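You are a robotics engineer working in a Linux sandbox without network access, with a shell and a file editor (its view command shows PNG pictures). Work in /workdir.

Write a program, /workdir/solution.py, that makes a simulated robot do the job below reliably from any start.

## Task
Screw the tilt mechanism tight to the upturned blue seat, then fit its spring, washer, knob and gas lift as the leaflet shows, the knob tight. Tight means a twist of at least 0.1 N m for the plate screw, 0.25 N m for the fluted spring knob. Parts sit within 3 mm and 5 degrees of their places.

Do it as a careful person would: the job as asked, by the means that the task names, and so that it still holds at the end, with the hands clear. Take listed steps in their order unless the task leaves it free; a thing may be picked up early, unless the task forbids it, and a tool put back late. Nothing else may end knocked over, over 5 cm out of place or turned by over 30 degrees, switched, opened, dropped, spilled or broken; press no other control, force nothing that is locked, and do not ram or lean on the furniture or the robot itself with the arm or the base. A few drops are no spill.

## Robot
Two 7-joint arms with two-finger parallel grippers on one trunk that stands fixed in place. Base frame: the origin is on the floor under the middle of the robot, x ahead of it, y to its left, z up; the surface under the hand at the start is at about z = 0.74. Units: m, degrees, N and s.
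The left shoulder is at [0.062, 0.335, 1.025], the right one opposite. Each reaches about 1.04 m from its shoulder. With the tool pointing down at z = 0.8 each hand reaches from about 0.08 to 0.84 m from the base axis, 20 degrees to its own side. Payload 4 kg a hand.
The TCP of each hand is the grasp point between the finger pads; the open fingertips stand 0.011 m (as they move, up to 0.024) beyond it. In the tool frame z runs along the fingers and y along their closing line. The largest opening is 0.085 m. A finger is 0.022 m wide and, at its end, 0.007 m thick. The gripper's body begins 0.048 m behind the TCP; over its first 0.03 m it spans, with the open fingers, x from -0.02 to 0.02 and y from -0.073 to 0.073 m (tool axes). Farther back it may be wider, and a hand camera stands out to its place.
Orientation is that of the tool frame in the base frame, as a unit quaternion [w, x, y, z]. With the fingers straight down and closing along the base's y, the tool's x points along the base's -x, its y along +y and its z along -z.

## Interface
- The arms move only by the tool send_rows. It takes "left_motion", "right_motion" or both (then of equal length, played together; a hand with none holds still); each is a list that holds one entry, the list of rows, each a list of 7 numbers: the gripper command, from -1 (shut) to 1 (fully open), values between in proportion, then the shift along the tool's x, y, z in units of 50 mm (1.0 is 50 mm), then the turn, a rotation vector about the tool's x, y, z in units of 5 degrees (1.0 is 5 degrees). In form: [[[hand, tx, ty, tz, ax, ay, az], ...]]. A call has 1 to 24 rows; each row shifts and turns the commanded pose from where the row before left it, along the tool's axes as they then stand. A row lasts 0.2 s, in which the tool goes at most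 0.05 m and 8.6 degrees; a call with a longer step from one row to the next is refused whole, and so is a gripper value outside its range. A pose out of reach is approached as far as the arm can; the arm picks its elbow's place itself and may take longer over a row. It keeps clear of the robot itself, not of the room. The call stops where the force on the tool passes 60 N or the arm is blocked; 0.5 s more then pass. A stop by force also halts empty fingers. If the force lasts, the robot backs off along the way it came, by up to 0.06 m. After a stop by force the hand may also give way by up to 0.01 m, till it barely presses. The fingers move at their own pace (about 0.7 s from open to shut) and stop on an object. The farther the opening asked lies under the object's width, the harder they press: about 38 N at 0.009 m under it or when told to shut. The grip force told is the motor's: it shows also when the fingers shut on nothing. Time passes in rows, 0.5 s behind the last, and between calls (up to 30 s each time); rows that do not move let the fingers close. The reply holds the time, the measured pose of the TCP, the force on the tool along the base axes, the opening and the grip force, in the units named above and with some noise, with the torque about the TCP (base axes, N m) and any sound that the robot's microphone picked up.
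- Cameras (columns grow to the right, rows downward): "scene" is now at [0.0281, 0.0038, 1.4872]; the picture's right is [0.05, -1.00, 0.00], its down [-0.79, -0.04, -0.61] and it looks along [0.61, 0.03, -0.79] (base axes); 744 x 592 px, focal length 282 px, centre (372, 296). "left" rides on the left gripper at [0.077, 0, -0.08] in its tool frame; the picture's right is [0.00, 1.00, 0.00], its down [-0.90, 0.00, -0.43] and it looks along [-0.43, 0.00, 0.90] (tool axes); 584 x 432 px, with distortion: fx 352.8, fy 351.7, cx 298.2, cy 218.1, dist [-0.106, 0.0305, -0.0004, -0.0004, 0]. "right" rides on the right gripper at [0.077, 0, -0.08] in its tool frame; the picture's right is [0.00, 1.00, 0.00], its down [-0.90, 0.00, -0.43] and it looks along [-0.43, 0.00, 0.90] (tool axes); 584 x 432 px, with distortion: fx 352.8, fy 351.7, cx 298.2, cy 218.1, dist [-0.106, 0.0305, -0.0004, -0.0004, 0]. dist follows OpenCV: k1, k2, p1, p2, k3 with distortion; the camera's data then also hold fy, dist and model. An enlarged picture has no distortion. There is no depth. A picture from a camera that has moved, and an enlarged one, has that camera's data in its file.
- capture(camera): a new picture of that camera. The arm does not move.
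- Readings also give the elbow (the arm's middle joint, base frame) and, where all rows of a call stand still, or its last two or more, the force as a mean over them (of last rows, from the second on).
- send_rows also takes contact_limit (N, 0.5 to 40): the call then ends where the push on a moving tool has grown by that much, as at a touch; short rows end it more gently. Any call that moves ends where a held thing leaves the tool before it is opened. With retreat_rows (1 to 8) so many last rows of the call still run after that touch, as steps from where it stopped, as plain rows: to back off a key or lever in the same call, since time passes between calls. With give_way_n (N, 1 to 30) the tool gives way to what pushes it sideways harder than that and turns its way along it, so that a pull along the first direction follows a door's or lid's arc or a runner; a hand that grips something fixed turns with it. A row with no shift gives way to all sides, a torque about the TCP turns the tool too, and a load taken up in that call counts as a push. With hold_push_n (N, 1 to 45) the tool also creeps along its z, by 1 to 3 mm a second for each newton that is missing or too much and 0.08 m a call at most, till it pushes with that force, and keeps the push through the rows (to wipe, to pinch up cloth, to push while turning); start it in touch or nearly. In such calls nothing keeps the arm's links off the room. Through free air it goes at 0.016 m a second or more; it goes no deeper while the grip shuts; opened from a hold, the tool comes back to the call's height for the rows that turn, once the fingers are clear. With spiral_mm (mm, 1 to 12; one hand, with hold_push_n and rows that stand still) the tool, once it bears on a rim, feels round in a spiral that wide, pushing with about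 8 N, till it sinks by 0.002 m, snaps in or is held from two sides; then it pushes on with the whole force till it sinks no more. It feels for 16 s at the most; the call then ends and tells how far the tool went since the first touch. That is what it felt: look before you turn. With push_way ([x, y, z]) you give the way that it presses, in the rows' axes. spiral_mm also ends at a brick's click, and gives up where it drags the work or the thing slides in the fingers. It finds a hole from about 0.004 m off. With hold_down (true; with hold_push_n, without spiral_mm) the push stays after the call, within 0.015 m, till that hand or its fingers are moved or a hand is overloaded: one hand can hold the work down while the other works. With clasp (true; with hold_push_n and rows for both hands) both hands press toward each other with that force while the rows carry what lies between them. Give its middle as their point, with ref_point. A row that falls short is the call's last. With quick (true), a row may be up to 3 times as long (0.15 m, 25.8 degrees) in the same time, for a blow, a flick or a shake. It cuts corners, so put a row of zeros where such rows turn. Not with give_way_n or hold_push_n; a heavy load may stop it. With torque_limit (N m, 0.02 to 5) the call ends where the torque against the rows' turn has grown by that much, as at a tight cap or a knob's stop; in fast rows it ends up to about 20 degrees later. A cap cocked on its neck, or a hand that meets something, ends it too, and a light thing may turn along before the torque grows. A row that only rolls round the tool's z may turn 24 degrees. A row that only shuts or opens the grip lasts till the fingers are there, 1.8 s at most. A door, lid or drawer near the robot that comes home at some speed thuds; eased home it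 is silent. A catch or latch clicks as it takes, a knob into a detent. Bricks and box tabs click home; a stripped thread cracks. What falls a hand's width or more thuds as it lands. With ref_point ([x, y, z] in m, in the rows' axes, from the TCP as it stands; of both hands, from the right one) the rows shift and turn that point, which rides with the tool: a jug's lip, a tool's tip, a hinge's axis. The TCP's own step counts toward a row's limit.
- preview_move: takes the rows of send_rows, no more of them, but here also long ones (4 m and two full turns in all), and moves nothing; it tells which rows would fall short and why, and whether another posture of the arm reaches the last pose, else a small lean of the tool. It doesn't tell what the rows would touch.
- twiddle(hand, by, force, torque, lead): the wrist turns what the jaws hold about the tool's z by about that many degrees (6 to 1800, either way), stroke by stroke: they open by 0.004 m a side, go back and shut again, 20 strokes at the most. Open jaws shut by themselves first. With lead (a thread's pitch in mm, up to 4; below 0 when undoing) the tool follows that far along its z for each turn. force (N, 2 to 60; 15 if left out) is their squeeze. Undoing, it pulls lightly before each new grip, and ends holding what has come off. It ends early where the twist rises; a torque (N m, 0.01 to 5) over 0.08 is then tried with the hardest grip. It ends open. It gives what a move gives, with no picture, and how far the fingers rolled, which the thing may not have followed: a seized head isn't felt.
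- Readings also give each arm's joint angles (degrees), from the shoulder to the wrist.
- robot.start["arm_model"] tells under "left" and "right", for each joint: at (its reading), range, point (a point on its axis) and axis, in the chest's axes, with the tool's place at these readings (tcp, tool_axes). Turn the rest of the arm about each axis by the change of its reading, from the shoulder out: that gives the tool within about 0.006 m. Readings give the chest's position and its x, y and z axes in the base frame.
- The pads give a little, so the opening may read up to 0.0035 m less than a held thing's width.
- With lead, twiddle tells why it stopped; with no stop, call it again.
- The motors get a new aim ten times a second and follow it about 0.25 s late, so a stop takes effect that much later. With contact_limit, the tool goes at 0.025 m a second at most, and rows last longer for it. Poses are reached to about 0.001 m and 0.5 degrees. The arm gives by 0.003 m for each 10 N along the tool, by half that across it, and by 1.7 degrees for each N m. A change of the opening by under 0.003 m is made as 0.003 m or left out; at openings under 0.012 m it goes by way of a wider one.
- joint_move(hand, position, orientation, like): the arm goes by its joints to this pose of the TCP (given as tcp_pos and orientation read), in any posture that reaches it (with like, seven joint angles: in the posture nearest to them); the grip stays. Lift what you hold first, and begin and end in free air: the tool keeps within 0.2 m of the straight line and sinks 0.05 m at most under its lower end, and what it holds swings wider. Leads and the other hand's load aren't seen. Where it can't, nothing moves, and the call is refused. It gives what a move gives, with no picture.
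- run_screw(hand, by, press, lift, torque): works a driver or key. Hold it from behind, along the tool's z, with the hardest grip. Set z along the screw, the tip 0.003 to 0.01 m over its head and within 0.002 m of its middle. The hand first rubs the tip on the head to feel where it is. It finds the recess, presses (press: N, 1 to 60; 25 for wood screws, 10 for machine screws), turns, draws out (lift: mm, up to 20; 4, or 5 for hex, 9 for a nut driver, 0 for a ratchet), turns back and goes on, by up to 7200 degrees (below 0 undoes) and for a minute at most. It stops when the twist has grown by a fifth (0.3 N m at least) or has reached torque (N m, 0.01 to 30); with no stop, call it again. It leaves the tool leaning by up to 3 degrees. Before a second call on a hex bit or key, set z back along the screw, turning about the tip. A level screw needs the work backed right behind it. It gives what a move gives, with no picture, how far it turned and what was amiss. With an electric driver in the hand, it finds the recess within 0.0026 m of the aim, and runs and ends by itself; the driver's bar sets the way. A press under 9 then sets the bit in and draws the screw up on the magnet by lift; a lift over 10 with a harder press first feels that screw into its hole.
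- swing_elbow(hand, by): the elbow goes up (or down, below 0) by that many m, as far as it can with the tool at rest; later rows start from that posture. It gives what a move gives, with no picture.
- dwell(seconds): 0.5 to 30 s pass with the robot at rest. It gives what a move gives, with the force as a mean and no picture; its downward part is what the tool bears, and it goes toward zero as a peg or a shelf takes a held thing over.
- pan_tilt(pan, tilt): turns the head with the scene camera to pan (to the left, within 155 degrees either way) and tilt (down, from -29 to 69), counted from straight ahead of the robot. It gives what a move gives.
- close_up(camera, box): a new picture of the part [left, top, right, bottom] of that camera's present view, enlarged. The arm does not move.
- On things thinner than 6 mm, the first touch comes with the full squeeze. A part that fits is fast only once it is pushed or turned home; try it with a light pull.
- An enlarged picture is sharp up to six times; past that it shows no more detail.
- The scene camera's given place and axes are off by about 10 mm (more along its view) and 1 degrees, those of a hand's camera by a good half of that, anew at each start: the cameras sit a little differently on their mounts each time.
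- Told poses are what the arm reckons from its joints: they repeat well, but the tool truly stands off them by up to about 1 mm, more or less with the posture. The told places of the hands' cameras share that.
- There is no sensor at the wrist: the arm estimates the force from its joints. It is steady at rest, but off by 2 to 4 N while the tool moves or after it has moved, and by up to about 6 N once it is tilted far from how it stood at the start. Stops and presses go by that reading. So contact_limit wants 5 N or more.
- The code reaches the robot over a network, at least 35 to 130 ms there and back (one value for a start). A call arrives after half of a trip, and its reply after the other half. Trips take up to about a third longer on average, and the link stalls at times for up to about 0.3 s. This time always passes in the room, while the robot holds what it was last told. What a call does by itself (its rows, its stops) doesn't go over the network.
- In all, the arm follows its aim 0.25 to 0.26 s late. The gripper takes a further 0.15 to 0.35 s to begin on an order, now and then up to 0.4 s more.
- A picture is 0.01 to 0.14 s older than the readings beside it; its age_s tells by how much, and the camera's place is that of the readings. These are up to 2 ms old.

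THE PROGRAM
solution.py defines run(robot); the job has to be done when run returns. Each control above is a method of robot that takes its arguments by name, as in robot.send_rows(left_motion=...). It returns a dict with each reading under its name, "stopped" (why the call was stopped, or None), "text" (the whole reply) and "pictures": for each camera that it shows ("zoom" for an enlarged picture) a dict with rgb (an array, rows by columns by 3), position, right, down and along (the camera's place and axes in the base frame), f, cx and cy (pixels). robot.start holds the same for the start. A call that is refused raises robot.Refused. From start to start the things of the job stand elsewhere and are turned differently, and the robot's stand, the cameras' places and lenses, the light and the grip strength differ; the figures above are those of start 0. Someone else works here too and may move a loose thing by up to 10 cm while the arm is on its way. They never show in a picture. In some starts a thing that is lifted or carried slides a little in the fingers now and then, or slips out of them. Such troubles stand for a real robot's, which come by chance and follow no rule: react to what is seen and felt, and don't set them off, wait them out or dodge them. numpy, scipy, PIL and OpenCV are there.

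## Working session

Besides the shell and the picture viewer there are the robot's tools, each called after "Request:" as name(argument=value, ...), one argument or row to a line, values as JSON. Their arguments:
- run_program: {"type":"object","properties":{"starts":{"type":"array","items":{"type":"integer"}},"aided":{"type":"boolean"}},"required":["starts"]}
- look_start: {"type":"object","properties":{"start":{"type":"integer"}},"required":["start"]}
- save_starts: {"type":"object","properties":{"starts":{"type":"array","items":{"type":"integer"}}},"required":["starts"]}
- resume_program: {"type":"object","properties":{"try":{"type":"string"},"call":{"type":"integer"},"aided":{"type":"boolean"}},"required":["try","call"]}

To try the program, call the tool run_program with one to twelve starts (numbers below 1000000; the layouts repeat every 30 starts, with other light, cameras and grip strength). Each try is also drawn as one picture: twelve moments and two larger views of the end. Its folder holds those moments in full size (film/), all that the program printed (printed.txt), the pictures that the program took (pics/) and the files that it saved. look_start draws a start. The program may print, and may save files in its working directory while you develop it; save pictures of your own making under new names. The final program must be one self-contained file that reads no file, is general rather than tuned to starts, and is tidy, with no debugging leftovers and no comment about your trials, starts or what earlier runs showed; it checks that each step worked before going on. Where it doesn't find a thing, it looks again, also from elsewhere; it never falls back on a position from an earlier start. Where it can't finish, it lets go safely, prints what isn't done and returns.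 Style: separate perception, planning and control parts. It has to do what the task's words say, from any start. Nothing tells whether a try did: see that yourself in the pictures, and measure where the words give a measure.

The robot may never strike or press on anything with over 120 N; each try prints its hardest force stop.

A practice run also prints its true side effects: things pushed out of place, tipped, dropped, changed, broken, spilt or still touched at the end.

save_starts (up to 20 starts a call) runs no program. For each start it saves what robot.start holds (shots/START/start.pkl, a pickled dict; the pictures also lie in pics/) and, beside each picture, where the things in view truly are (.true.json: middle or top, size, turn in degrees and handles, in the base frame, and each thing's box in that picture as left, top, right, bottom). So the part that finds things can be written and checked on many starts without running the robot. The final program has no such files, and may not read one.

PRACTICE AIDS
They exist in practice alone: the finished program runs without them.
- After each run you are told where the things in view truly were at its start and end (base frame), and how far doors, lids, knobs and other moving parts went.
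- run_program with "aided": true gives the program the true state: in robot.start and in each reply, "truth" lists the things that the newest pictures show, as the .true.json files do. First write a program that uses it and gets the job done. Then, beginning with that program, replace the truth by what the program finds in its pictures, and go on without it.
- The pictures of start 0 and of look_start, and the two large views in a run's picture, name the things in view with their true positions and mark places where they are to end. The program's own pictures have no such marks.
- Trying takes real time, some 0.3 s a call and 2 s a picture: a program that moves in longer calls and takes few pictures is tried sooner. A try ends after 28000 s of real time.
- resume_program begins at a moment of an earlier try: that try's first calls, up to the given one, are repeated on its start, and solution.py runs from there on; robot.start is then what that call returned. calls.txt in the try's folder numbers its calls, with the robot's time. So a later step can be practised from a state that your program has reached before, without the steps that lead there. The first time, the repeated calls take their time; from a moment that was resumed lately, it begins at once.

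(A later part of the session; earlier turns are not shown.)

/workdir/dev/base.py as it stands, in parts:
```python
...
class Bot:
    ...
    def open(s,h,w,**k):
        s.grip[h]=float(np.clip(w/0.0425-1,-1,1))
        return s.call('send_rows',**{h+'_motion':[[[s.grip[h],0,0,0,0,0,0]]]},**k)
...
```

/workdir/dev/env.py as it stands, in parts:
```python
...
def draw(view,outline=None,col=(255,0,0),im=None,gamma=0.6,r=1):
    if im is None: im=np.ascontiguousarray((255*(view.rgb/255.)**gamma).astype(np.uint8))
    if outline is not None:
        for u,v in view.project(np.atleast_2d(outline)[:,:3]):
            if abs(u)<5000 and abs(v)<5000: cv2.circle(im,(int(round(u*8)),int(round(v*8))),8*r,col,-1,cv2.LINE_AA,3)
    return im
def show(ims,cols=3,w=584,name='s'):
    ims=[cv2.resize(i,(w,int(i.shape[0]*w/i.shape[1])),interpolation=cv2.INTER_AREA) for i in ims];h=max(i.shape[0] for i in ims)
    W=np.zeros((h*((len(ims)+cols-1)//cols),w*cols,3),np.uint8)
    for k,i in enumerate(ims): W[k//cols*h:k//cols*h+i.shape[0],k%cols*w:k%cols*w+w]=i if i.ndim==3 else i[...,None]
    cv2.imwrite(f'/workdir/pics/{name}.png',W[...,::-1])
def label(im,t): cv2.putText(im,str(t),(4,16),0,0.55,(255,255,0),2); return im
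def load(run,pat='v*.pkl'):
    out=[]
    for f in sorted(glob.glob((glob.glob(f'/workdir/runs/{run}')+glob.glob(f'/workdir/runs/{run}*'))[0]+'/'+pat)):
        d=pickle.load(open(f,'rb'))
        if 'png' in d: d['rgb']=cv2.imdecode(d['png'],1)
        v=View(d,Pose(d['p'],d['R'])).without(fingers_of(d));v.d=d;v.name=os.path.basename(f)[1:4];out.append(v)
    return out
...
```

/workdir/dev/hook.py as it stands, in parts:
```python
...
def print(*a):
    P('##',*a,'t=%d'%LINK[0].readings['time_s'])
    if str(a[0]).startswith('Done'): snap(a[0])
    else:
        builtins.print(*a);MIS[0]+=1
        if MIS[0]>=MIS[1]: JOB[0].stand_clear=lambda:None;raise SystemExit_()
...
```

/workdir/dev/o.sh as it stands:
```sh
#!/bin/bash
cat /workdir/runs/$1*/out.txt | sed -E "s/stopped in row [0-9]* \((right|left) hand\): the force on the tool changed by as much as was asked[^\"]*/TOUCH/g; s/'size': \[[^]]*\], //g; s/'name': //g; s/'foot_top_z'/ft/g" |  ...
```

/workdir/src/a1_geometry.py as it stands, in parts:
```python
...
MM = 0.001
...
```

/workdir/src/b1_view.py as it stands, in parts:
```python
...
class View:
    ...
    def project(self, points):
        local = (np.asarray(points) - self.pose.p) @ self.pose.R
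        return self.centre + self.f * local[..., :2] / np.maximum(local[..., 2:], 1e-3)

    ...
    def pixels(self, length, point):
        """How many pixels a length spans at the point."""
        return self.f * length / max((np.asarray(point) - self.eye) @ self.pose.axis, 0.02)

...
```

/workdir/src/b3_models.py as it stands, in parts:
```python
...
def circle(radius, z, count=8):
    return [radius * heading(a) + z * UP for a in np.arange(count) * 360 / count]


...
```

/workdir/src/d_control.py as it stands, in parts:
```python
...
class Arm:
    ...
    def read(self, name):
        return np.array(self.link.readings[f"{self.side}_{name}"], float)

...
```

```bash
cd /workdir; for s in 3 9; do echo == $s; dev/o.sh 033_start$s 150 | awk '/Done: putting/{f=1} f' | grep -v "near screw_height\|joint_move right\|joint_move left\|send_rows None\|round knob\|round spring\|round washer" | head -60; done
```

```text
== 3
154 ## Done: putting the mechanism on the seat. t=179
187 round screw v33-35 [502.1 -313.1 760.3] from [-3.0 -1.6 2.4] q 0.51 err [-0.9 -0.1 -0.7] tilt 1/0
199 round screw v36-38 [542.3 -304.2 752.4] from [1.7 7.4 1.1] q 0.50 err [-0.7 -0.2 -0.6] tilt 81/81
207 round screw v39-41 [510.5 -269.1 757.8] from [-8.5 -0.7 4.9] q 0.23 err [7.5 43.9 -3.2] tilt 77/0
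218 round screw v42-44 [562.1 -343.5 765.2] from [-0.1 7.7 -11.7] q 0.32 err [19.1 -39.5 12.2] tilt 117/81
226 round screw v45-47 [568.6 -215.8 761.0] from [5.4 6.1 -7.5] q 0.21 err [25.6 88.2 8.0] tilt 180/81
234 round screw v48-50 [567.3 -368.4 760.5] from [-5.2 -3.4 -7.0] q 0.14 err [24.3 -64.4 7.5] tilt 83/81
242 round screw v51-53 [506.0 -403.7 750.2] from [5.1 -7.1 -5.2] q 0.18 err [33.0 -36.7 1.2] tilt 68/54
250 round screw v54-56 [510.5 -225.3 757.8] from [-8.5 -2.4 4.9] q 0.24 err [44.5 8.7 13.8] tilt 73/82
258 round screw v57-59 [568.2 -350.7 751.2] from [11.8 9.0 2.3] q 0.40 err [25.2 -46.7 -1.8] tilt 12/81
319 ## Done: finding the small parts. t=342
319 plan right screw [502.1 -313.1 760.3] final cost 0.3 -1 0 w [11.0]
324  near pick v83-83 [0.1 1.3 -0.6] q 0.54
331  took screw op [10.8] off [-0.7 -0.1 -0.4] F [ 0.  -0.1  1.8]
342  near find_hole v84-85 [0.7 1.4 -0.0] q 0.65
343  held screw v86-86 foot [1.3 0.7 0.4] turn 1.7 q 0.62 err [1.0 0.1 -1.4] tilt 2/4
349   lower to [788.1] foot [575.3 -52.6 788.6] F [-1.5 -0.4  2.4]
349   insert True taps 1  -8.0 foot-mouth [-0.2 0.8 -8.0]
360 screw 3 [-12.5]
360 plan left screw [542.3 -304.2 752.4] final cost 3.4 -40 41 w [11.0]
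368  near pick v89-89 [1.2 -0.6 -0.7] q 0.53
375  took screw op [10.8] off [-0.5 0.1 0.6] F [ 1.9 -1.1 -0.6]
386  near find_hole v90-91 [2.2 -1.2 0.0] q 0.57
387  held screw v92-92 foot [-0.5 -0.6 -0.2] turn 1.8 q 0.61 err [1.3 -1.9 0.4] tilt 2/3
393   lower to [789.6] foot [699.6 119.5 790.6] F [ 0.   0.2 -0.6]
393   insert True taps 1  -7.5 foot-mouth [0.1 0.9 -7.5]
406 screw 0 [-13.6]
413  flat v95-96 [-2.2 1.0 0.0] 0.09 q 0.80
413 plan right screw [562.1 -343.5 765.2] rest cost 7.1 5 -48 w [24.5]
425  near pick v97-97 [2.9 1.2 -0.4] q 0.37
432 ## Mishap: the screw was missed. t=488
443 round screw v98-100 [570.7 -351.4 755.6] from [-8.6 8.6 -1.6] q 0.35 err [94.7 18.6 6.6] tilt 12/54
443 ## Mishap: no way was found to take the screw. t=499
443 ## Mishap: no way was found to take the screw. t=499
443 ## Mishap: no way was found to take the screw. t=499
443 ## Mishap: no way was found to take the screw. t=499
443 ## Mishap: no way was found to take the screw. t=499
443 ## Mishap: no way was found to take the screw. t=499
== 9
404 ## Done: putting the mechanism on the seat. t=460
447 round screw v60-62 [628.0 -296.2 748.0] from [-0.3 0.8 -3.0] q 0.51 err [0.0 -0.2 -0.0] tilt 58/59
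455 round screw v63-65 [673.6 -279.3 752.8] from [-3.9 1.9 0.7] q 0.46 err [-0.4 0.7 -0.2] tilt 81/81
464 round screw v66-68 [604.9 -256.8 763.7] from [-7.1 -8.6 -10.2] q 0.11 err [-23.1 39.2 15.7] tilt 96/59
476 round screw v69-71 [600.4 -115.7 760.4] from [-8.6 9.3 -6.9] q 0.24 err [112.4 57.3 16.4] tilt 85/82
485 round screw v72-74 [517.5 -281.3 752.0] from [5.3 0.9 1.5] q 0.47 err [-0.5 -0.3 -0.0] tilt 76/76
494 round screw v75-77 [533.0 -160.0 764.6] from [4.7 -3.4 -1.9] q 0.18 err [45.0 13.0 20.6] tilt 34/82
503 round screw v78-80 [610.0 -240.2 763.6] from [2.8 7.8 -10.1] q 0.26 err [-18.0 55.8 15.6] tilt 81/59
503 ## Done: finding the small parts. t=563
503 plan right screw [628.0 -296.2 748.0] final cost 1.8 -31 27 w [11.0]
508  near pick v81-81 [0.1 0.1 -1.1] q 0.58
515  took screw op [10.8] off [0.1 -0.4 0.1] F [-0.1  2.2  0.2]
524  near find_hole v82-83 [-0.1 0.2 -0.0] q 0.63
525  held screw v84-84 foot [-1.1 -1.2 1.3] turn 2.3 q 0.58 err [-0.3 -1.6 1.8] tilt 3/3
533   insert False taps 1  -2.0 foot-mouth [-0.1 0.6 12.2]
539  near find_hole v85-86 [-0.1 -0.1 0.0] q 0.64
540  held screw v87-87 foot [-0.4 -1.2 0.5] turn 0.7 q 0.57 err [-0.5 -2.2 2.3] tilt 3/3
566   lower to [789.5] foot [609.4 50.2 789.9] F [-0.7 -0.1 -0.3]
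566   insert True taps 11  2.1 2.0 2.2 2.2 2.2 2.2 2.0 2.0 2.0 2.0 -8.1 foot-mouth [-0.9 -1.4 -8.1]
576 screw 3 [-11.8]
576 plan right screw [517.5 -281.3 752.0] rest cost 1.0 -1 -6 w [6.0]
582  near pick v90-90 [0.4 0.3 0.0] q 0.48
587  took screw op [4.5] off [-0.0 -0.1 -0.1] F [-0.1  0.5  0.1]
597   lower to [740.6] foot [637.4 -336.3 741.9] F [-1.4  1.   3.1]
609 round screw v91-93 [628.0 -329.4 744.1] from [-0.4 -0.2 1.4] q 0.49 err [-1.0 -0.4 0.1] tilt 81/81
609 plan left screw [628.0 -329.4 744.1] final cost 3.1 -46 35 w [11.0]
619  near pick v94-94 [1.5 2.1 -0.6] q 0.43
624  took screw op [10.5] off [-0.3 0.3 0.1] F [-0.6  0.1  0.5]
634  near find_hole v95-96 [0.8 -1.6 0.0] q 0.61
635  held screw v97-97 foot [-0.0 -0.1 -0.3] turn 2.1 q 0.59 err [-0.3 0.0 1.2] tilt 2/1
641   lower to [789.2] foot [733.4 225.2 790.2] F [0.6 0.2 1.2]
641   insert True taps 1  -7.5 foot-mouth [-0.2 0.4 -7.5]
652 screw 0 [-12.7]
652 plan right screw [673.6 -279.3 752.8] rest cost 1.1 9 9 w [11.0]
661  near pick v100-100 [-0.1 0.1 0.3] q 0.63
667  took screw op [10.8] off [-1.0 -0.3 -0.4] F [ 1.1  0.7 -0.5]
676   lower to [740.6] foot [577.5 -322.3 741.5] F [0.2 1.2 1.2]
691 round screw v101-103 [567.5 -330.2 744.1] from [0.4 0.9 1.4] q 0.43 err [-0.5 -0.2 0.1] tilt 81/81
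691 plan right screw [567.5 -330.2 744.1] final cost 3.2 46 -35 w [11.0]
699  near pick v104-104 [0.3 0.2 0.0] q 0.59
706  took screw op [10.5] off [-0.0 0.5 -0.0] F [0.7 0.  0.2]
718  near find_hole v105-106 [-0.0 -0.0 -0.0] q 0.66
719  held screw v107-107 foot [-0.3 2.1 -4.8] turn 6.5 q 0.53 err [0.5 0.5 -4.6] tilt 7/2
725   lower to [788.5] foot [754.2 51.7 789.3] F [-0.4  0.2  0.2]
725   insert True taps 1  -7.7 foot-mouth [-0.1 0.4 -7.7]
738 screw 1 [-11.2]
738 plan right screw [610.0 -240.2 763.6] rest cost 7.7 -5 -48 w [24.5]
744  near pick v110-110 [1.3 -1.1 -0.7] q 0.20
751 ## Mishap: the screw was missed. t=889
763 round screw v111-113 [603.1 -245.4 767.9] from [9.1 5.0 -13.9] q 0.26 err [115.1 -72.4 23.9] tilt 116/82
777 round screw v118-120 [531.8 -252.1 765.4] from [2.4 2.7 -2.7] q 0.18 err [43.8 -79.1 21.4] tilt 13/82
786 round screw v121-123 [544.2 -118.6 760.5] from [-7.0 -1.8 2.2] q 0.18 err [56.2 54.4 16.5] tilt 81/82
794 round screw v124-126 [594.1 -252.1 758.3] from [-8.9 -9.3 -4.8] q 0.27 err [106.1 -79.1 14.3] tilt 46/82
794 ## Mishap: no way was found to take the screw. t=928
794 ## Mishap: no way was found to take the screw. t=928
794 ## Mishap: no way was found to take the screw. t=928
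794 ## Mishap: no way was found to take the screw. t=928
794 ## Mishap: no way was found to take the screw. t=928
```

```bash
cd /workdir; for s in 13 28; do echo == $s; dev/o.sh 033_start$s 140 | awk '/Done: putting/{f=1} f' | grep -v "near screw_height\|joint_move right\|joint_move left\|send_rows None\|round knob\|round washer\|lower to" | head -75; done
```

```text
== 13
283 ## Done: putting the mechanism on the seat. t=312
310 round spring v42-44 [567.4 -276.6 768.8] from [-5.6 -1.0 0.5] q 0.29 err [95.4 44.4 3.8] tilt 0/20
322 round spring v45-47 [511.1 -188.2 774.1] from [8.7 -2.4 -4.9] q 0.29 err [39.1 132.8 9.1] tilt 90/20
340 round screw v51-53 [531.5 -241.3 752.2] from [-2.7 8.8 1.3] q 0.50 err [0.5 -0.3 -0.8] tilt 81/81
351 round screw v54-56 [526.9 -179.9 752.7] from [-4.1 4.4 0.8] q 0.51 err [-0.1 0.1 -0.3] tilt 81/81
361 round screw v57-59 [505.9 -280.3 765.4] from [2.0 -0.3 -2.7] q 0.18 err [-25.1 -39.3 12.4] tilt 14/81
370 round screw v60-62 [495.7 -193.9 752.8] from [9.2 -2.6 9.9] q 0.24 err [15.7 1.1 -0.2] tilt 81/81
379 round screw v63-65 [566.8 -154.9 760.9] from [4.0 -8.6 1.1] q 0.13 err [39.8 25.1 7.9] tilt 81/81
389 round screw v66-68 [573.6 -266.4 764.4] from [9.2 0.9 -10.9] q 0.36 err [42.6 -25.4 11.4] tilt 119/81
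398 round screw v69-71 [513.0 -238.9 758.1] from [-8.2 0.4 4.6] q 0.26 err [-18.0 2.1 5.1] tilt 76/81
418 round spring v80-82 [471.7 -321.1 763.3] from [1.1 4.6 -2.6] q 0.68 err [-0.3 -0.1 -1.7] tilt 23/20
418 ## Done: finding the small parts. t=435
418 plan right screw [513.0 -238.9 758.1] final cost 2.6 -23 53 w [11.0]
424  near pick v83-83 [-2.3 -0.6 -0.5] q 0.41
431 ## Mishap: the screw was missed. t=455
444 round screw v84-86 [521.1 -244.1 767.1] from [-7.6 5.9 -3.9] q 0.17 err [-11.9 4.9 14.1] tilt 70/82
458 round screw v91-93 [480.4 -195.1 752.6] from [3.2 4.9 0.9] q 0.47 err [0.4 -0.1 -0.4] tilt 81/81
458 plan right screw [526.9 -179.9 752.7] final cost 3.4 46 -35 w [11.0]
465  near pick v94-94 [-3.0 3.1 -0.6] q 0.57
465 ## Mishap: the screw is not where it was. t=499
471   refused joint_move was refused: it found no way there; nothing moved
480 round screw v95-97 [526.9 -179.9 752.8] from [0.0 -0.0 1.2] q 0.48 err [-0.1 0.1 -0.2] tilt 81/81
480 plan right screw [526.9 -179.9 752.8] final cost 3.8 46 -35 w [11.0]
487  near pick v98-98 [-3.0 3.1 -0.9] q 0.55
493  took screw op [10.3] off [0.4 -0.7 0.4] F [-0.4 -1.3  3.3]
505  near find_hole v99-100 [0.6 0.5 -0.0] q 0.67
506  held screw v101-101 foot [0.4 -2.6 -4.0] turn 6.8 q 0.47 err [0.1 -0.8 -3.3] tilt 7/1
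513   insert False taps 1  -4.8 foot-mouth [-0.2 -0.8 11.8]
519  near find_hole v102-103 [0.5 0.5 -0.0] q 0.72
520  held screw v104-104 foot [-0.7 0.1 -1.1] turn 2.1 q 0.57 err [-0.0 -0.7 -4.4] tilt 7/2
529   insert True taps 2  -5.8 -5.7 foot-mouth [0.5 0.2 -5.7]
538 screw 3 None
538 ## Mishap: the screw does not stand in its hole. t=580
547 round screw v107-109 [577.1 8.2 800.2] from [-1.0 9.1 2.7] q 0.42 err [0.1 0.2 0.2] tilt 81/90
547 plan right screw [577.1 8.2 800.2] final cost 3.7 46 -35 w [11.0]
552  near pick v110-110 [-0.2 0.7 -1.3] q 0.55
558  took screw op [10.8] off [0.5 -0.1 -0.6] F [-0.1 -0.4  1.4]
567  near find_hole v111-112 [0.4 0.5 -0.0] q 0.71
568  held screw v113-113 foot [1.3 -1.3 -0.2] turn 3.2 q 0.61 err [1.0 -0.6 -0.3] tilt 3/9
574   insert False taps 1  -1.9 foot-mouth [-0.2 0.7 11.8]
581  near find_hole v114-115 [0.5 0.6 -0.0] q 0.74
582  held screw v116-116 foot [0.4 -0.1 -0.4] turn 1.1 q 0.61 err [2.2 -0.1 -1.1] tilt 4/9
615   insert False taps 7  -0.3 -0.1 -0.2 -0.2 0.1 0.0 -0.7 foot-mouth [1.2 -1.4 11.6]
621  near find_hole v117-118 [0.5 0.5 -0.0] q 0.78
622  held screw v119-119 foot [0.2 -0.1 0.3] turn 0.6 q 0.66 err [2.2 -0.1 -0.9] tilt 5/9
651   insert False taps 7  1.1 0.8 1.0 1.1 1.1 1.0 0.6 foot-mouth [1.2 -2.2 11.8]
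657  near find_hole v120-121 [0.6 0.4 -0.0] q 0.70
658  held screw v122-122 foot [-0.1 0.1 0.1] turn 0.4 q 0.65 err [1.9 -1.5 -0.2] tilt 5/10
741   insert False taps 19  -0.7 -0.5 -0.5 -0.4 -0.4 -0.6 -4.2 -3.6 -0.6 -0.4 -0.6 -0.4 -0.2 -0.5 -0.6 -0.4 -3.6 -4.7 -4.0 foot-mouth [3.1 -
741 ## Mishap: the screw does not go in. t=811
763 round screw v123-125 [576.3 7.7 800.3] from [0.4 0.5 2.6] q 0.46 err [-0.7 -0.3 0.3] tilt 90/90
763 plan right screw [576.3 7.7 800.3] rest cost 2.4 0 9 w [11.0]
768  near pick v126-126 [0.2 -0.3 -0.5] q 0.60
773  took screw op [10.8] off [0.1 0.0 0.6] F [1.  0.  0.7]
793 round screw v127-129 [597.8 -358.7 743.1] from [0.5 -0.1 2.4] q 0.43 err [-0.2 0.3 -0.9] tilt 81/82
793 plan right screw [597.8 -358.7 743.1] final cost 3.1 46 -35 w [11.0]
801  near pick v130-130 [0.8 0.6 0.8] q 0.57
808  took screw op [10.8] off [-0.3 0.4 0.0] F [0.9 0.3 0.1]
818  near find_hole v131-132 [-1.1 1.3 0.0] q 0.70
819  held screw v133-133 foot [2.2 1.9 -3.2] turn 9.6 q 0.48 err [1.4 0.2 -3.4] tilt 10/2
831   insert True taps 1  -5.8 foot-mouth [0.8 -0.7 -5.9]
841 screw 3 None
841 ## Mishap: the screw does not stand in its hole. t=945
849 round screw v136-138 [581.8 22.2 801.6] from [-7.0 -4.9 1.3] q 0.49 err [-0.2 0.2 0.6] tilt 75/77
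849 plan left screw [581.8 22.2 801.6] final cost 4.7 20 -53 w [11.0]
859  near pick v139-139 [-3.3 0.8 0.1] q 0.25
865    send_rows stopped in row 1 (left hand): the held thing left the tool; the commanded pose is now the measured one []
865 ## Mishap: the screw was missed. t=971
== 28
243 ## Done: putting the mechanism on the seat. t=287
267 round spring v37-39 [561.9 -172.0 764.9] from [5.0 9.2 12.9] q 0.30 err [-34.1 195.0 7.9] tilt 90/90
275 round spring v40-42 [532.8 -151.2 764.5] from [-1.9 -8.5 4.7] q 0.28 err [-63.2 215.8 7.5] tilt 90/90
291 round screw v46-48 [527.5 -171.9 752.7] from [-2.6 -2.8 0.8] q 0.41 err [-1.5 0.1 -0.3] tilt 81/81
299 round screw v49-51 [549.5 -191.8 752.2] from [-0.6 2.1 1.3] q 0.46 err [-0.5 0.2 -0.8] tilt 81/81
308 round screw v52-54 [571.0 -161.5 752.2] from [7.9 1.8 1.3] q 0.20 err [21.0 30.5 -0.8] tilt 81/81
317 round screw v55-57 [506.4 -197.7 759.9] from [-2.5 -1.0 2.8] q 0.28 err [-22.6 -25.7 6.9] tilt 76/81
326 round screw v58-60 [510.3 -242.2 757.9] from [-6.4 1.4 4.8] q 0.26 err [-39.7 -50.2 4.9] tilt 76/81
334 round screw v61-63 [522.7 -157.5 752.4] from [-3.8 9.7 1.1] q 0.21 err [-6.3 14.5 -0.6] tilt 81/81
344 round screw v64-66 [509.6 -287.9 753.5] from [6.3 -3.9 -0.0] q 0.18 err [-11.4 44.1 1.5] tilt 81/180
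352 round screw v67-69 [510.4 -285.8 758.0] from [-6.5 3.1 4.7] q 0.24 err [-10.6 46.2 6.0] tilt 75/180
366 round spring v74-76 [487.2 -146.2 774.2] from [-6.3 1.4 -5.0] q 0.36 err [-108.8 220.8 17.2] tilt 70/90
375 round spring v77-79 [530.6 -314.7 765.8] from [-4.7 -10.0 -5.1] q 0.23 err [-65.4 52.3 8.8] tilt 90/90
384 round spring v80-82 [409.5 -281.1 757.1] from [8.4 7.4 3.7] q 0.35 err [-186.5 85.9 0.1] tilt 90/90
392 round screw v83-85 [480.2 -125.6 751.3] from [-2.3 -1.2 2.2] q 0.35 err [-0.8 -0.6 -0.7] tilt 81/76
406 round spring v90-92 [594.6 -367.3 755.0] from [-0.7 -1.4 5.7] q 0.57 err [-1.4 -0.3 -2.0] tilt 90/90
406 ## Done: finding the small parts. t=425
406 plan right screw [506.4 -197.7 759.9] final cost 2.1 -29 47 w [11.0]
412  near pick v93-93 [3.0 -0.5 -0.6] q 0.33
417 ## Mishap: the screw was missed. t=442
431 round screw v94-96 [506.6 -197.7 759.3] from [-0.1 -0.1 3.9] q 0.28 err [-22.4 -25.7 6.3] tilt 77/81
431 plan right screw [506.6 -197.7 759.3] final cost 2.6 30 -47 w [11.0]
436  near pick v97-97 [-1.7 -0.1 -0.9] q 0.21
442 ## Mishap: the screw was missed. t=483
453 round screw v98-100 [506.6 -198.4 759.4] from [-0.5 0.9 3.8] q 0.28 err [-22.4 -26.4 6.4] tilt 77/81
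453 plan right screw [506.6 -198.4 759.4] final cost 3.0 -30 47 w [11.0]
462  near pick v101-101 [2.6 0.8 -0.6] q 0.32
469 ## Mishap: the screw was missed. t=524
480 round screw v102-104 [510.5 -198.3 758.1] from [-4.3 0.1 5.1] q 0.25 err [-18.5 -26.3 5.1] tilt 74/81
495 round screw v109-111 [565.8 -159.7 750.3] from [-8.6 -5.6 11.7] q 0.19 err [15.8 32.3 -2.7] tilt 86/81
505 round screw v112-114 [567.2 -159.7 754.5] from [2.0 -5.5 7.5] q 0.21 err [17.2 32.3 1.5] tilt 105/81
515 round screw v115-117 [506.4 -198.3 759.0] from [-6.2 0.1 3.7] q 0.27 err [-22.6 -26.3 6.0] tilt 74/81
515 plan right screw [549.5 -191.8 752.2] final cost 3.1 34 -47 w [11.0]
520  near pick v118-118 [-0.1 1.2 -0.5] q 0.59
525  took screw op [10.4] off [0.4 -0.0 -0.5] F [-0.1 -0.1  0.9]
536  near find_hole v119-120 [-0.8 -0.1 -0.0] q 0.66
537  held screw v121-121 foot [7.5 -1.8 -0.8] turn 20.3 q 0.57 err [3.2 -0.7 -3.7] tilt 20/0
543   insert False taps 1  -1.7 foot-mouth [1.1 -0.6 11.9]
549  near find_hole v122-123 [-1.2 -0.1 -0.0] q 0.62
550  held screw v124-124 foot [-0.6 0.4 1.6] turn 0.7 q 0.66 err [2.8 -0.1 -1.1] tilt 20/1
585   insert False taps 7  -0.4 -0.5 -0.2 -0.1 -0.2 -0.3 -0.3 foot-mouth [1.4 -1.7 12.2]
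591  near find_hole v125-126 [-1.1 -0.1 -0.0] q 0.67
592  held screw v127-127 foot [-0.2 0.0 0.7] turn 0.3 q 0.68 err [2.3 0.4 -0.2] tilt 19/0
620   insert False taps 7  0.6 0.4 0.8 0.4 0.6 0.4 0.6 foot-mouth [1.6 -1.2 11.9]
627  near find_hole v128-129 [-0.9 0.0 -0.0] q 0.66
628  held screw v130-130 foot [-0.3 0.0 0.3] turn 0.6 q 0.67 err [2.0 -0.5 -0.1] tilt 19/1
707   insert False taps 20  0.8 0.8 1.2 1.2 1.0 0.9 0.7 1.0 0.3 0.7 0.8 0.8 0.9 0.9 0.8 0.8 0.8 0.8 0.8 0.2 foot-mouth [3.4 -1.6 11.8]
707 ## Mishap: the screw does not go in. t=808
730 round screw v131-133 [549.2 -192.4 752.4] from [2.3 -0.3 1.6] q 0.47 err [-0.8 0.6 -0.6] tilt 81/81
730 plan right screw [506.4 -198.3 759.0] final cost 3.3 27 -47 w [11.0]
739  near pick v134-134 [-1.3 1.2 -0.9] q 0.20
739 ## Mishap: the screw is not where it was. t=851
748 round screw v135-137 [506.1 -198.2 760.6] from [0.3 -0.1 2.6] q 0.24 err [-22.9 -26.2 7.6] tilt 81/81
763 round screw v142-144 [506.4 -197.6 759.2] from [-6.0 -0.7 3.5] q 0.28 err [-22.6 -25.6 6.2] tilt 74/81
763 plan right screw [549.2 -192.4 752.4] final cost 3.6 -34 47 w [11.0]
770  near pick v145-145 [1.7 0.4 -1.0] q 0.51
775  took screw op [10.8] off [0.1 0.3 0.3] F [0.3 1.1 1.5]
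787  near find_hole v146-147 [0.4 1.6 0.0] q 0.73
788  held screw v148-148 foot [0.1 1.4 0.1] turn 2.9 q 0.56 err [0.5 1.0 -0.9] tilt 3/2
795   insert False taps 1  -2.7 foot-mouth [0.5 0.1 11.5]
801  near find_hole v149-150 [-0.1 0.7 0.0] q 0.73
802  held screw v151-151 foot [0.1 0.1 -0.1] turn 0.7 q 0.53 err [0.9 1.3 -0.3] tilt 3/2
829   insert False taps 7  -3.2 -3.1 -3.1 -3.3 -3.1 -3.2 -3.2 foot-mouth [0.9 -2.1 12.2]
835  near find_hole v152-153 [-0.3 0.4 0.0] q 0.72
836  held screw v154-154 foot [-0.2 -0.4 0.1] turn 0.1 q 0.54 err [0.1 0.9 -0.5] tilt 4/3
870   insert False taps 7  -3.2 -0.2 -3.2 -3.1 -3.2 -3.2 -3.2 foot-mouth [0.5 -1.3 11.7]
876  near find_hole v155-156 [-0.3 0.6 -0.0] q 0.71
877  held screw v157-157 foot [-0.3 -0.5 0.2] turn 0.8 q 0.55 err [-0.3 0.7 -0.7] tilt 3/2
958   insert False taps 19  -3.1 -3.1 -2.8 -2.8 -2.8 -2.8 -3.1 -0.1 0.1 -0.0 0.0 0.1 -0.0 -0.0 -0.1 0.1 0.0 -0.0 0.1 foot-mouth [2.8 -2.0 11
958 ## Mishap: the screw does not go in. t=1124
963   refused joint_move was refused: it found no way there; nothing moved
982 round screw v158-160 [594.8 71.0 805.6] from [1.3 0.8 -5.4] q 0.50 err [-1.2 -0.0 -1.4] tilt 1/0
982 plan left screw [594.8 71.0 805.6] final cost 1.0 -1 0 w [11.0]
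990  near pick v161-161 [2.6 0.4 -0.2] q 0.65
996  took screw op [10.8] off [0.5 -0.4 0.3] F [0.5 1.1 1. ]
```

```bash
cd /workdir; cat dev/fits.py dev/env.py; cat src/b1_view.py
```

```text
# usage: fits.py RUN v1 v2 ... : shows the views with last fitted outlines
exec(open('/workdir/dev/env.py').read())
run=sys.argv[1];ids=[];cols=3;w=584;raw=False
for a in sys.argv[2:]:
    if a.startswith('c'): cols=int(a[1:])
    elif a.startswith('w'): w=int(a[1:])
    elif a=='raw': raw=True
    elif '-' in a: ids+=list(range(int(a.split('-')[0]),int(a.split('-')[1])+1))
    else: ids.append(int(a))
d=(glob.glob(f'/workdir/runs/{run}')+glob.glob(f'/workdir/runs/{run}*'))[0]
F=pickle.load(open(d+'/fits.pkl','rb')) if os.path.exists(d+'/fits.pkl') else []
ims=[]
for i in ids:
    v=load(run,'v%03d.pkl'%i)[0];im=draw(v)
    if not raw:
        for f in [f for f in F if f[0]==i][-1:]: draw(v,f[1],im=im,r=2 if w<500 else 1)
    ims.append(label(im,'%d %s'%(i,v.d['tag'])))
show(ims,min(cols,len(ims)),w)
import pickle,sys,glob,json,os,time
for _f in sorted(glob.glob('/workdir/src/[a-c]*.py')): exec(compile(open(_f).read(),_f,'exec'))
np.set_printoptions(precision=4,suppress=True,linewidth=170)
def toolpose(o,h,z=None):
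    w,x,y,zz=o[h+'_orientation']; T=Pose(o[h+'_tcp_pos'],Rotation.from_quat([x,y,zz,w]).as_matrix())
    if z is not None: T=Pose(T.p,camera_pose(z).R@MOUNT.R.T)
    return T
def draw(view,outline=None,col=(255,0,0),im=None,gamma=0.6,r=1):
    if im is None: im=np.ascontiguousarray((255*(view.rgb/255.)**gamma).astype(np.uint8))
    if outline is not None:
        for u,v in view.project(np.atleast_2d(outline)[:,:3]):
            if abs(u)<5000 and abs(v)<5000: cv2.circle(im,(int(round(u*8)),int(round(v*8))),8*r,col,-1,cv2.LINE_AA,3)
    return im
def show(ims,cols=3,w=584,name='s'):
    ims=[cv2.resize(i,(w,int(i.shape[0]*w/i.shape[1])),interpolation=cv2.INTER_AREA) for i in ims];h=max(i.shape[0] for i in ims)
    W=np.zeros((h*((len(ims)+cols-1)//cols),w*cols,3),np.uint8)
    for k,i in enumerate(ims): W[k//cols*h:k//cols*h+i.shape[0],k%cols*w:k%cols*w+w]=i if i.ndim==3 else i[...,None]
    cv2.imwrite(f'/workdir/pics/{name}.png',W[...,::-1])
def label(im,t): cv2.putText(im,str(t),(4,16),0,0.55,(255,255,0),2); return im
def load(run,pat='v*.pkl'):
    out=[]
    for f in sorted(glob.glob((glob.glob(f'/workdir/runs/{run}')+glob.glob(f'/workdir/runs/{run}*'))[0]+'/'+pat)):
        d=pickle.load(open(f,'rb'))
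        if 'png' in d: d['rgb']=cv2.imdecode(d['png'],1)
        v=View(d,Pose(d['p'],d['R'])).without(fingers_of(d));v.d=d;v.name=os.path.basename(f)[1:4];out.append(v)
    return out
def sheet(V,cols=4,w=480,gamma=0.7): show([label(draw(v,gamma=gamma),v.name+' '+v.d['tag']) for v in V],cols,w)

def fingers_of(d):
    if d.get('mount') is None: return ()
    T=Pose(d['p'],d['R'])@Pose(*d['mount']).inverse();r=d['readings']
    side=min(('left','right'),key=lambda h:norm(T.p-r[h+'_tcp_pos']))
    d['tool']=T;d['side']=side;d['opening']=r[side+'_opening']
    return moved(joined(*finger_shapes(r[side+'_opening'])),T)
def truth_of(run): return pickle.load(open(f'/workdir/runs/{run}/truth.pkl','rb'))

# ======================================================================================
# Perception
# ======================================================================================

TONE = np.array([[1 / 3, 1 / 3, 1 / 3], [-1.0, 0.0, 1.0], [-0.5, 1.0, -0.5]], np.float32)


def camera_pose(picture):
    axes = np.column_stack([picture["right"], picture["down"], picture["along"]])
    return Pose(picture["position"], spin(rotvec(axes)))


def sample(image, uv):
    """Bilinear values of an image at pixel places of any shape."""
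    flat = np.asarray(uv, np.float32).reshape(-1, 2)
    padded = np.concatenate([flat, np.zeros((-len(flat) % 1024, 2), np.float32)])
    values = cv2.remap(image, padded.reshape(-1, 1024, 2), None, cv2.INTER_LINEAR,
                       borderMode=cv2.BORDER_REPLICATE)
    return values.reshape(len(padded), -1)[:len(flat)].reshape(uv.shape[:-1] + image.shape[2:])


def ramp(values, zero, one):
    return np.clip((values - zero) / (one - zero), 0, 1)


def disc(radius):
    return cv2.getStructuringElement(cv2.MORPH_ELLIPSE, (2 * round(radius) + 1,) * 2)


class View:
    """An undistorted picture with the pose of its camera."""

    def __init__(self, picture, pose):
        self.rgb = np.asarray(picture["rgb"], np.float32)
        self.pose = pose
        self.f = picture["f"]
        self.centre = np.array([picture["cx"], picture["cy"]]) - 0.5
        self.size = np.array(self.rgb.shape[1::-1])
        self.tone = np.log(self.rgb + 12.0) @ TONE.T
        self._slopes, self._features = {}, {}
        self.free = np.zeros(self.rgb.shape[:2], np.uint8)
        self.free[2:-2, 2:-2] = 1

    def without(self, shape):
        """The same view with whatever the shape covers left out."""
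        view = copy.copy(self)
        view.free = self.free.copy()
        for solid in shape:
            corners = self.project(rims(solid)).clip(-20000, 20000)
            cv2.fillConvexPoly(view.free, cv2.convexHull(corners.astype(np.int32)), 0)
        return view

    @property
    def eye(self):
        return self.pose.p

    def project(self, points):
        local = (np.asarray(points) - self.pose.p) @ self.pose.R
        return self.centre + self.f * local[..., :2] / np.maximum(local[..., 2:], 1e-3)

    def ray(self, uv):
        xy = (np.asarray(uv, float) - self.centre) / self.f
        return unit(np.concatenate([xy, np.ones_like(xy[..., :1])], -1) @ self.pose.R.T)

    def at_height(self, uv, z):
        ray = self.ray(uv)
        return self.eye + ray * (z - self.eye[2]) / ray[..., 2:]

    def inside(self, uv):
        return sample(self.free, uv) > 0

    def shows(self, points):
        return self.inside(self.project(points))

    def middle_of(self, points):
        """The middle of those of the points that are in view, or else of all."""
        shown = self.shows(points)
        return points[shown | ~shown.any()].mean(0)

    def pixels(self, length, point):
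        """How many pixels a length spans at the point."""
        return self.f * length / max((np.asarray(point) - self.eye) @ self.pose.axis, 0.02)

    def slopes(self, blur):
        """The change of log colour across a step of that blur: rows, columns, colour by way."""
        blur = max(0.7, round(blur * 2) / 2)
        if blur not in self._slopes:
            soft = cv2.GaussianBlur(self.tone, (0, 0), blur)
            self._slopes[blur] = [cv2.Sobel(soft, cv2.CV_32F, dx, 1 - dx) * (blur * 2.5 / 8)
                                  for dx in (1, 0)]
        return self._slopes[blur]

    def contrast(self, uv, normal, signed, blur):
        """The step in log colour along the normals; signed ones count only dark to light."""
        gx, gy = self.slopes(blur)
        step = sample(gx, uv) * normal[..., :1] + sample(gy, uv) * normal[..., 1:]
        return np.where(signed, np.maximum(step[..., 0], 0), norm(step)) * self.inside(uv)

    def texture(self, grain):
        """The faint variations of brightness on that scale (pixels)."""
        fine, coarse = (cv2.GaussianBlur(self.tone[..., 0], (0, 0), k * grain) for k in (1, 3))
        return np.clip(fine - coarse, -0.02, 0.02)

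    def feature(self, name, point):
        """From 0 to 1 for each pixel, how much it looks as the name says."""
        if name not in self._features:
            self._features[name] = self._metal(point) if name == "metal" else self._colour(name)
        return self._features[name]

    def of_feature(self, name, point):
        """The same view with one feature for a picture."""
        view = copy.copy(self)
        view.tone, view._slopes = np.dstack([0.3 * self.feature(name, point)] * 3), {}
        return view

    def _colour(self, name):
        light, blue, green = cv2.split(cv2.GaussianBlur(self.tone, (0, 0), 1.0))
        shade = np.percentile(light, 90) - light
        neutral = ramp(np.abs(blue), 0.45, 0.25)
        return {"blue": ramp(blue, 0.45, 0.7), "brown": ramp(blue, -0.15, -0.75),
                "red": ramp(green, -0.2, -0.4), "grey": neutral * ramp(shade, 0.3, 0.6),
                "black": neutral * ramp(shade, 0.7, 1.3),
                "white": 0.5 + 0.5 * np.tanh((blue - shade + 0.2) / 0.4)}[name]

    def _metal(self, point):
        """Patches that are crowded with crisp detail, as threads and coils are."""
        detail = cv2.GaussianBlur(self.tone, (0, 0), 1.0) - cv2.GaussianBlur(self.tone, (0, 0), 2.2)
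        power = sum(cv2.Sobel(detail, cv2.CV_32F, dx, 1 - dx) ** 2 for dx in (0, 1))
        crisp = np.sqrt((power[..., 0] + 0.5 * power[..., 1]) * np.exp(self.tone[..., 0]))
        crisp = cv2.GaussianBlur(crisp, (0, 0), 0.8)
        gap, core = (disc(self.pixels(size * MM, point)) for size in (0.4, 1.5))
        masks = []
        for threshold in np.median(crisp) * np.array([2.1, 2.6, 3.2, 4.0]):
            mask = cv2.morphologyEx(np.uint8(crisp > threshold), cv2.MORPH_CLOSE, gap)
            mask = cv2.morphologyEx(np.uint8(ndimage.binary_fill_holes(mask)), cv2.MORPH_OPEN, core)
            masks.append(cv2.erode(mask, disc(3)))
        return np.mean(masks, 0, np.float32)


# An outline is an array with a row for each sample of a model's edges: its place, the edge's
# direction, and the way toward the lighter side (zeros where either side may be lighter).

def edges(points, tangents, lighter=(0, 0, 0)):
    return np.hstack(np.broadcast_arrays(points, tangents, np.asarray(lighter, float)))


def line(a, b, count, lighter=(0, 0, 0)):
    a, b = np.array(a, float), np.array(b, float)
    return edges(a + ((np.arange(count) + 0.5) / count)[:, None] * (b - a), unit(b - a), lighter)


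def ring(centre, radius, count, outward=0, start=0.0, span=360.0):
    """A circle about the z axis; outward is 1 where it is lighter outside, -1 inside."""
    a = np.radians(start + span * (np.arange(count) + 0.5) / count)
    radial = np.column_stack([np.cos(a), np.sin(a), 0 * a])
    return edges(np.asarray(centre) + radius * radial, np.cross(UP, radial), outward * radial)


def flanks(centre, radius, low, high, eye, count, top_radius=None):
    """The two contour lines of an upright cylinder or cone, as seen from the eye."""
    top_radius = radius if top_radius is None else top_radius
    offset = (eye - centre) * [1, 1, 0]
    at_eye = radius + (top_radius - radius) * (eye[2] - low) / (high - low)
    half = np.degrees(np.arccos(np.clip(at_eye / max(norm(offset), 1e-6), -1, 1)))
    sides = [heading(bearing(offset) + s * half) for s in (1, -1)]
    return np.vstack([line(level(centre + radius * side, low),
                           level(centre + top_radius * side, high), count) for side in sides])


def solid_edges(solid, eye, spacing):
    """The rims and contour lines of one upright solid, hidden ones included."""
    middle, half, rounding = solid[:3], solid[12:15], solid[15]
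    low, high = middle[2] - half[2], middle[2] + half[2]
    signs = np.array([[1, 1, 0], [-1, 1, 0], [-1, -1, 0], [1, -1, 0]])
    corners = middle + signs * (half - rounding)
    parts = [flanks(corner, rounding, low, high, eye, round(2 * half[2] / spacing))
             for corner in np.unique(corners.round(6), axis=0)]
    for z, k in itertools.product((low, high), range(4)):
        a, b = level(corners[k - 1], z), level(corners[k], z)
        out = rounding * heading(90 * k)
        parts.append(ring(b, rounding, round(rounding * np.pi / 2 / spacing), 0, 90 * k, 90))
        if norm(b - a) > spacing / 2:
            parts.append(line(a + out, b + out, round(norm(b - a) / spacing)))
    return np.vstack(parts)


def placed(outline, pose):
    return np.hstack([pose(outline[:, :3]), outline[:, 3:6] @ pose.R.T, outline[:, 6:] @ pose.R.T])


def trace(view, outline):
    """An outline in the picture: places, normals toward the lighter side, and which are signed."""
    points = outline[..., :3]
    uv = view.project(points)
    tangent = view.project(points + 1e-4 * outline[..., 3:6]) - uv
    normal = tangent[..., ::-1] * [1, -1] / np.maximum(norm(tangent), 1e-9)[..., None]
    side = ((view.project(points + 1e-4 * outline[..., 6:]) - uv) * normal).sum(-1)
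    return uv, normal * np.where(side < 0, -1, 1)[..., None], outline[..., 6:].any(-1)


def support(view, outline, blur, full=0.25):
    """From 0 to 1, how well the picture's edges bear out outlines (any leading shape)."""
    return np.tanh(view.contrast(*trace(view, outline), blur) / full).mean(-1)


def nearest_edges(view, outline, reach, full=0.25):
    """For each sample the clearest edge within reach (pixels): place, normal and weight."""
    uv, normal, signed = trace(view, outline)
    steps = np.linspace(-reach, reach, 2 * int(min(max(reach * 1.5, 4), 12)) + 1)
    places = uv[:, None] + steps[:, None] * normal[:, None]
    profile = view.contrast(places, normal[:, None], signed[:, None], reach / 5)
    peaks = (profile[:, 1:-1] >= profile[:, :-2]) & (profile[:, 1:-1] > profile[:, 2:])
    merit = peaks * np.sqrt(profile[:, 1:-1]) * np.exp(-0.5 * (steps[1:-1] / reach) ** 2)
    best = merit.argmax(1) + 1
    a, b, c = (profile[np.arange(len(uv)), best + k] for k in (-1, 0, 1))
    fine = np.clip(0.5 * (a - c) / np.minimum(a - 2 * b + c, -1e-9), -0.5, 0.5)
    offset = steps[best] + fine * (steps[1] - steps[0])
    weight = np.tanh(b / full) * (merit.max(1) > 0)
    return uv + offset[:, None] * normal, normal, weight


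def fit_outline(views, model, x, spread, reaches, full=0.25):
    """Moves the parameters x until model(x, view) lies on the pictures' edges.

    spread is how far each parameter may plausibly be off, reaches the search widths in metres.
    Returns the parameters and the share of the samples in view that ended on an edge.
    """
    guess, x, spread = np.array(x, float), np.array(x, float), np.array(spread, float)
    for reach in reaches:
        found = []
        for view in views:
            outline = model(x, view)
            width = max(view.pixels(reach, view.middle_of(outline[:, :3])), 2.0)
            found.append((view, width, *nearest_edges(view, outline, width, full)))

        def misses(x):
            return [((view.project(model(x, view)[:, :3]) - uv) * normal).sum(1) / (0.25 * width)
                    for view, width, uv, normal, _ in found]

        weights = np.concatenate([item[4] for item in found])
        for _ in range(3):
            miss = np.concatenate(misses(x))
            slope = np.column_stack([(np.concatenate(misses(x + 1e-3 * step)) - miss) / 1e-3
                                     for step in np.diag(spread)])
            w = weights / (1 + miss ** 2)
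            x = x - spread * np.linalg.solve(slope.T * w @ slope + np.eye(len(x)),
                                             slope.T @ (w * miss) + (x - guess) / spread)
    seen = np.concatenate([view.shows(model(x, view)[:, :3]) for view in views])
    hit = (np.abs(np.concatenate(misses(x))) < 1.5) & (weights > 0.2)
    return x, float((hit & seen).sum() / max(seen.sum(), 0.4 * len(seen)))
```

```bash
cd /workdir; python3 dev/fits.py 033_start28 42-45 55 58 121 124 148 c3 w520 raw; cp pics/s.png pics/a.png; python3 - <<'E'
import pickle,glob
for f in sorted(glob.glob('/workdir/runs/033_start28/v0[2-7]*.pkl')):
    d=pickle.load(open(f,'rb'));print(f[-7:-4],d['tag'],end='; ')
E
```

```text
020 l over_holes; 021 l mount_mechanism; 022 l over_holes; 023 l over_holes; 024 l mount_mechanism; 025 l over_holes; 026 l over_holes; 027 l mount_mechanism; 028 l over_holes; 029 l over_holes; 030 r search; 031 r search; 032 r search; 033 r search; 034 r examine; 035 r examine; 036 r examine; 037 r examine; 038 r examine; 039 r examine; 040 r examine; 041 r examine; 042 r examine; 043 r examine; 044 r examine; 045 r examine; 046 r examine; 047 r examine; 048 r examine; 049 r examine; 050 r examine; 051 r examine; 052 r examine; 053 r examine; 054 r examine; 055 r examine; 056 r examine; 057 r examine; 058 r examine; 059 r examine; 060 r examine; 061 r examine; 062 r examine; 063 r examine; 064 r examine; 065 r examine; 066 r examine; 067 r examine; 068 r examine; 069 r examine; 070 r search; 071 r search; 072 r search; 073 r search; 074 r examine; 075 r examine; 076 r examine; 077 r examine; 078 r examine; 079 r examine; 
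```

View /workdir/pics/a.png

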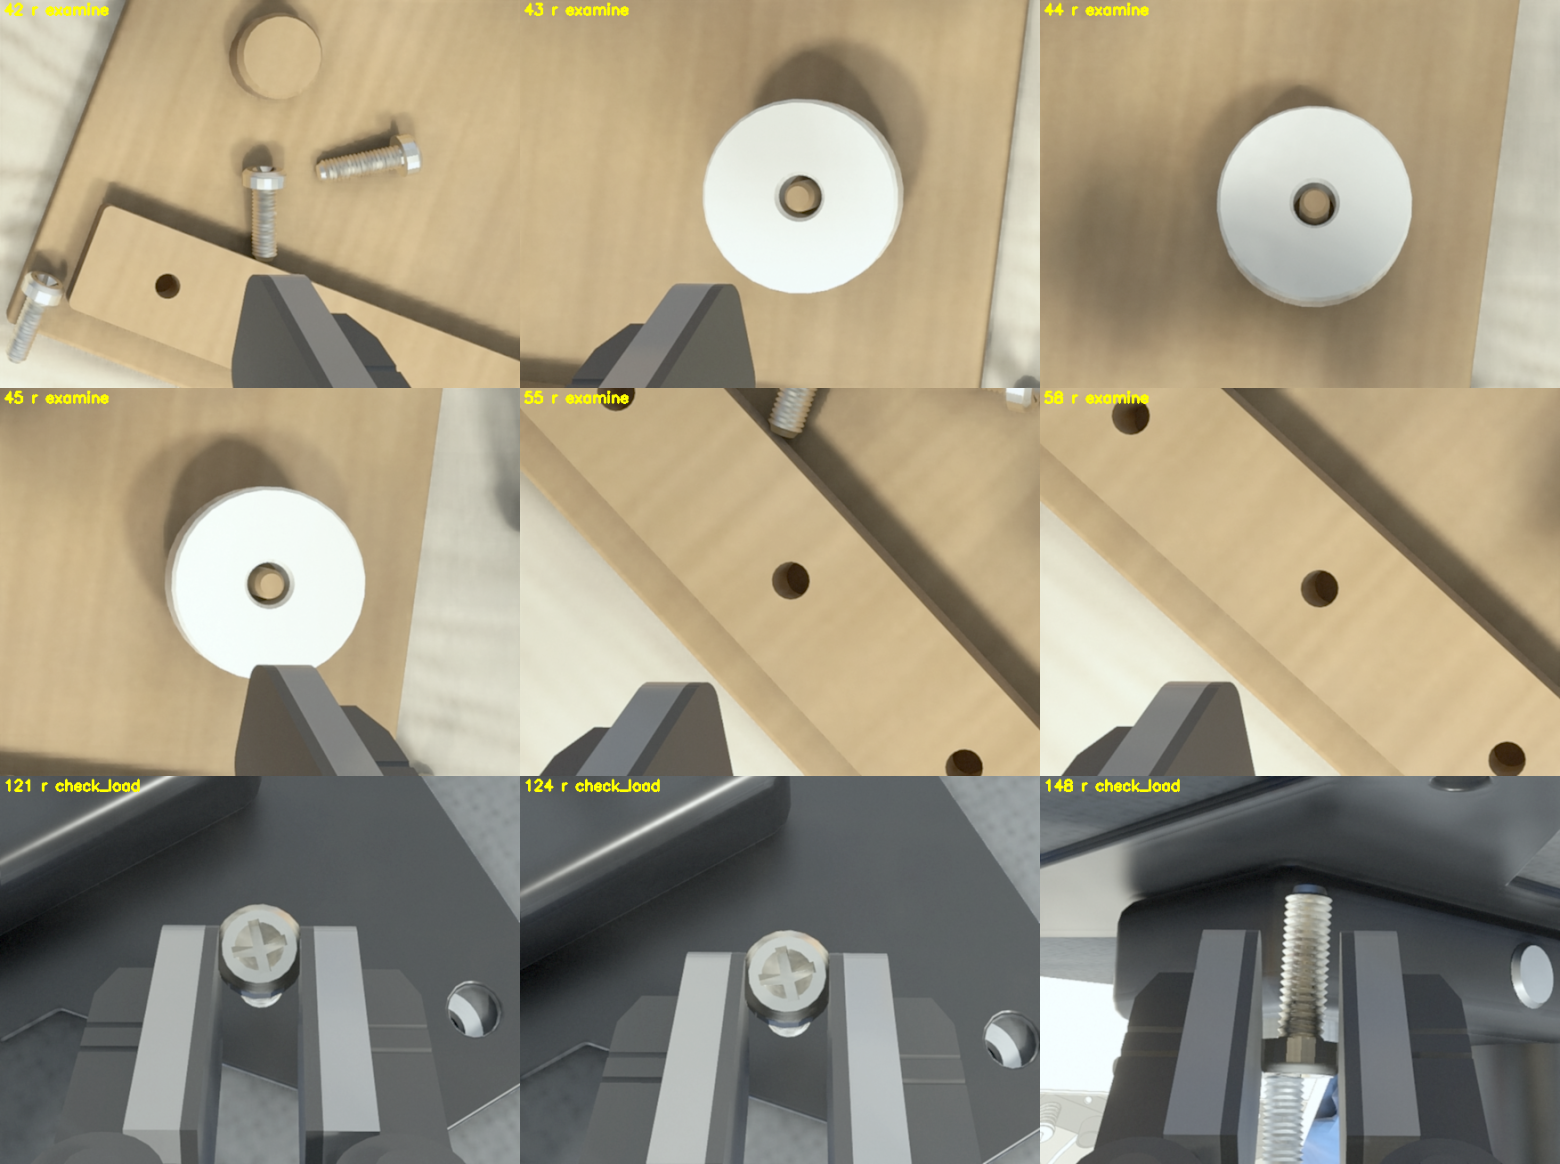

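```bash
cd /workdir; cat > dev/t1.py <<'E'
exec(open('/workdir/dev/env.py').read())
run=sys.argv[1]
V=[v for v in load(run) if 'search' in v.d['tag']][int(sys.argv[2]):][:8]
ims=[]
for v in V:
    im=draw(v,gamma=0.9)
    for t in v.d['truth'] or []:
        if t['name']=='plate screw':
            u=v.project(np.array(t['centre']));cv2.circle(im,tuple(u.astype(int).tolist()),70,(255,0,0),1)
    ims.append(label(im,v.name+' %.1f px/mm'%v.pixels(MM,v.d['point'])))
show(ims,4,500)
E
python3 dev/t1.py 033_start3 0
```

```text
(no output)
```

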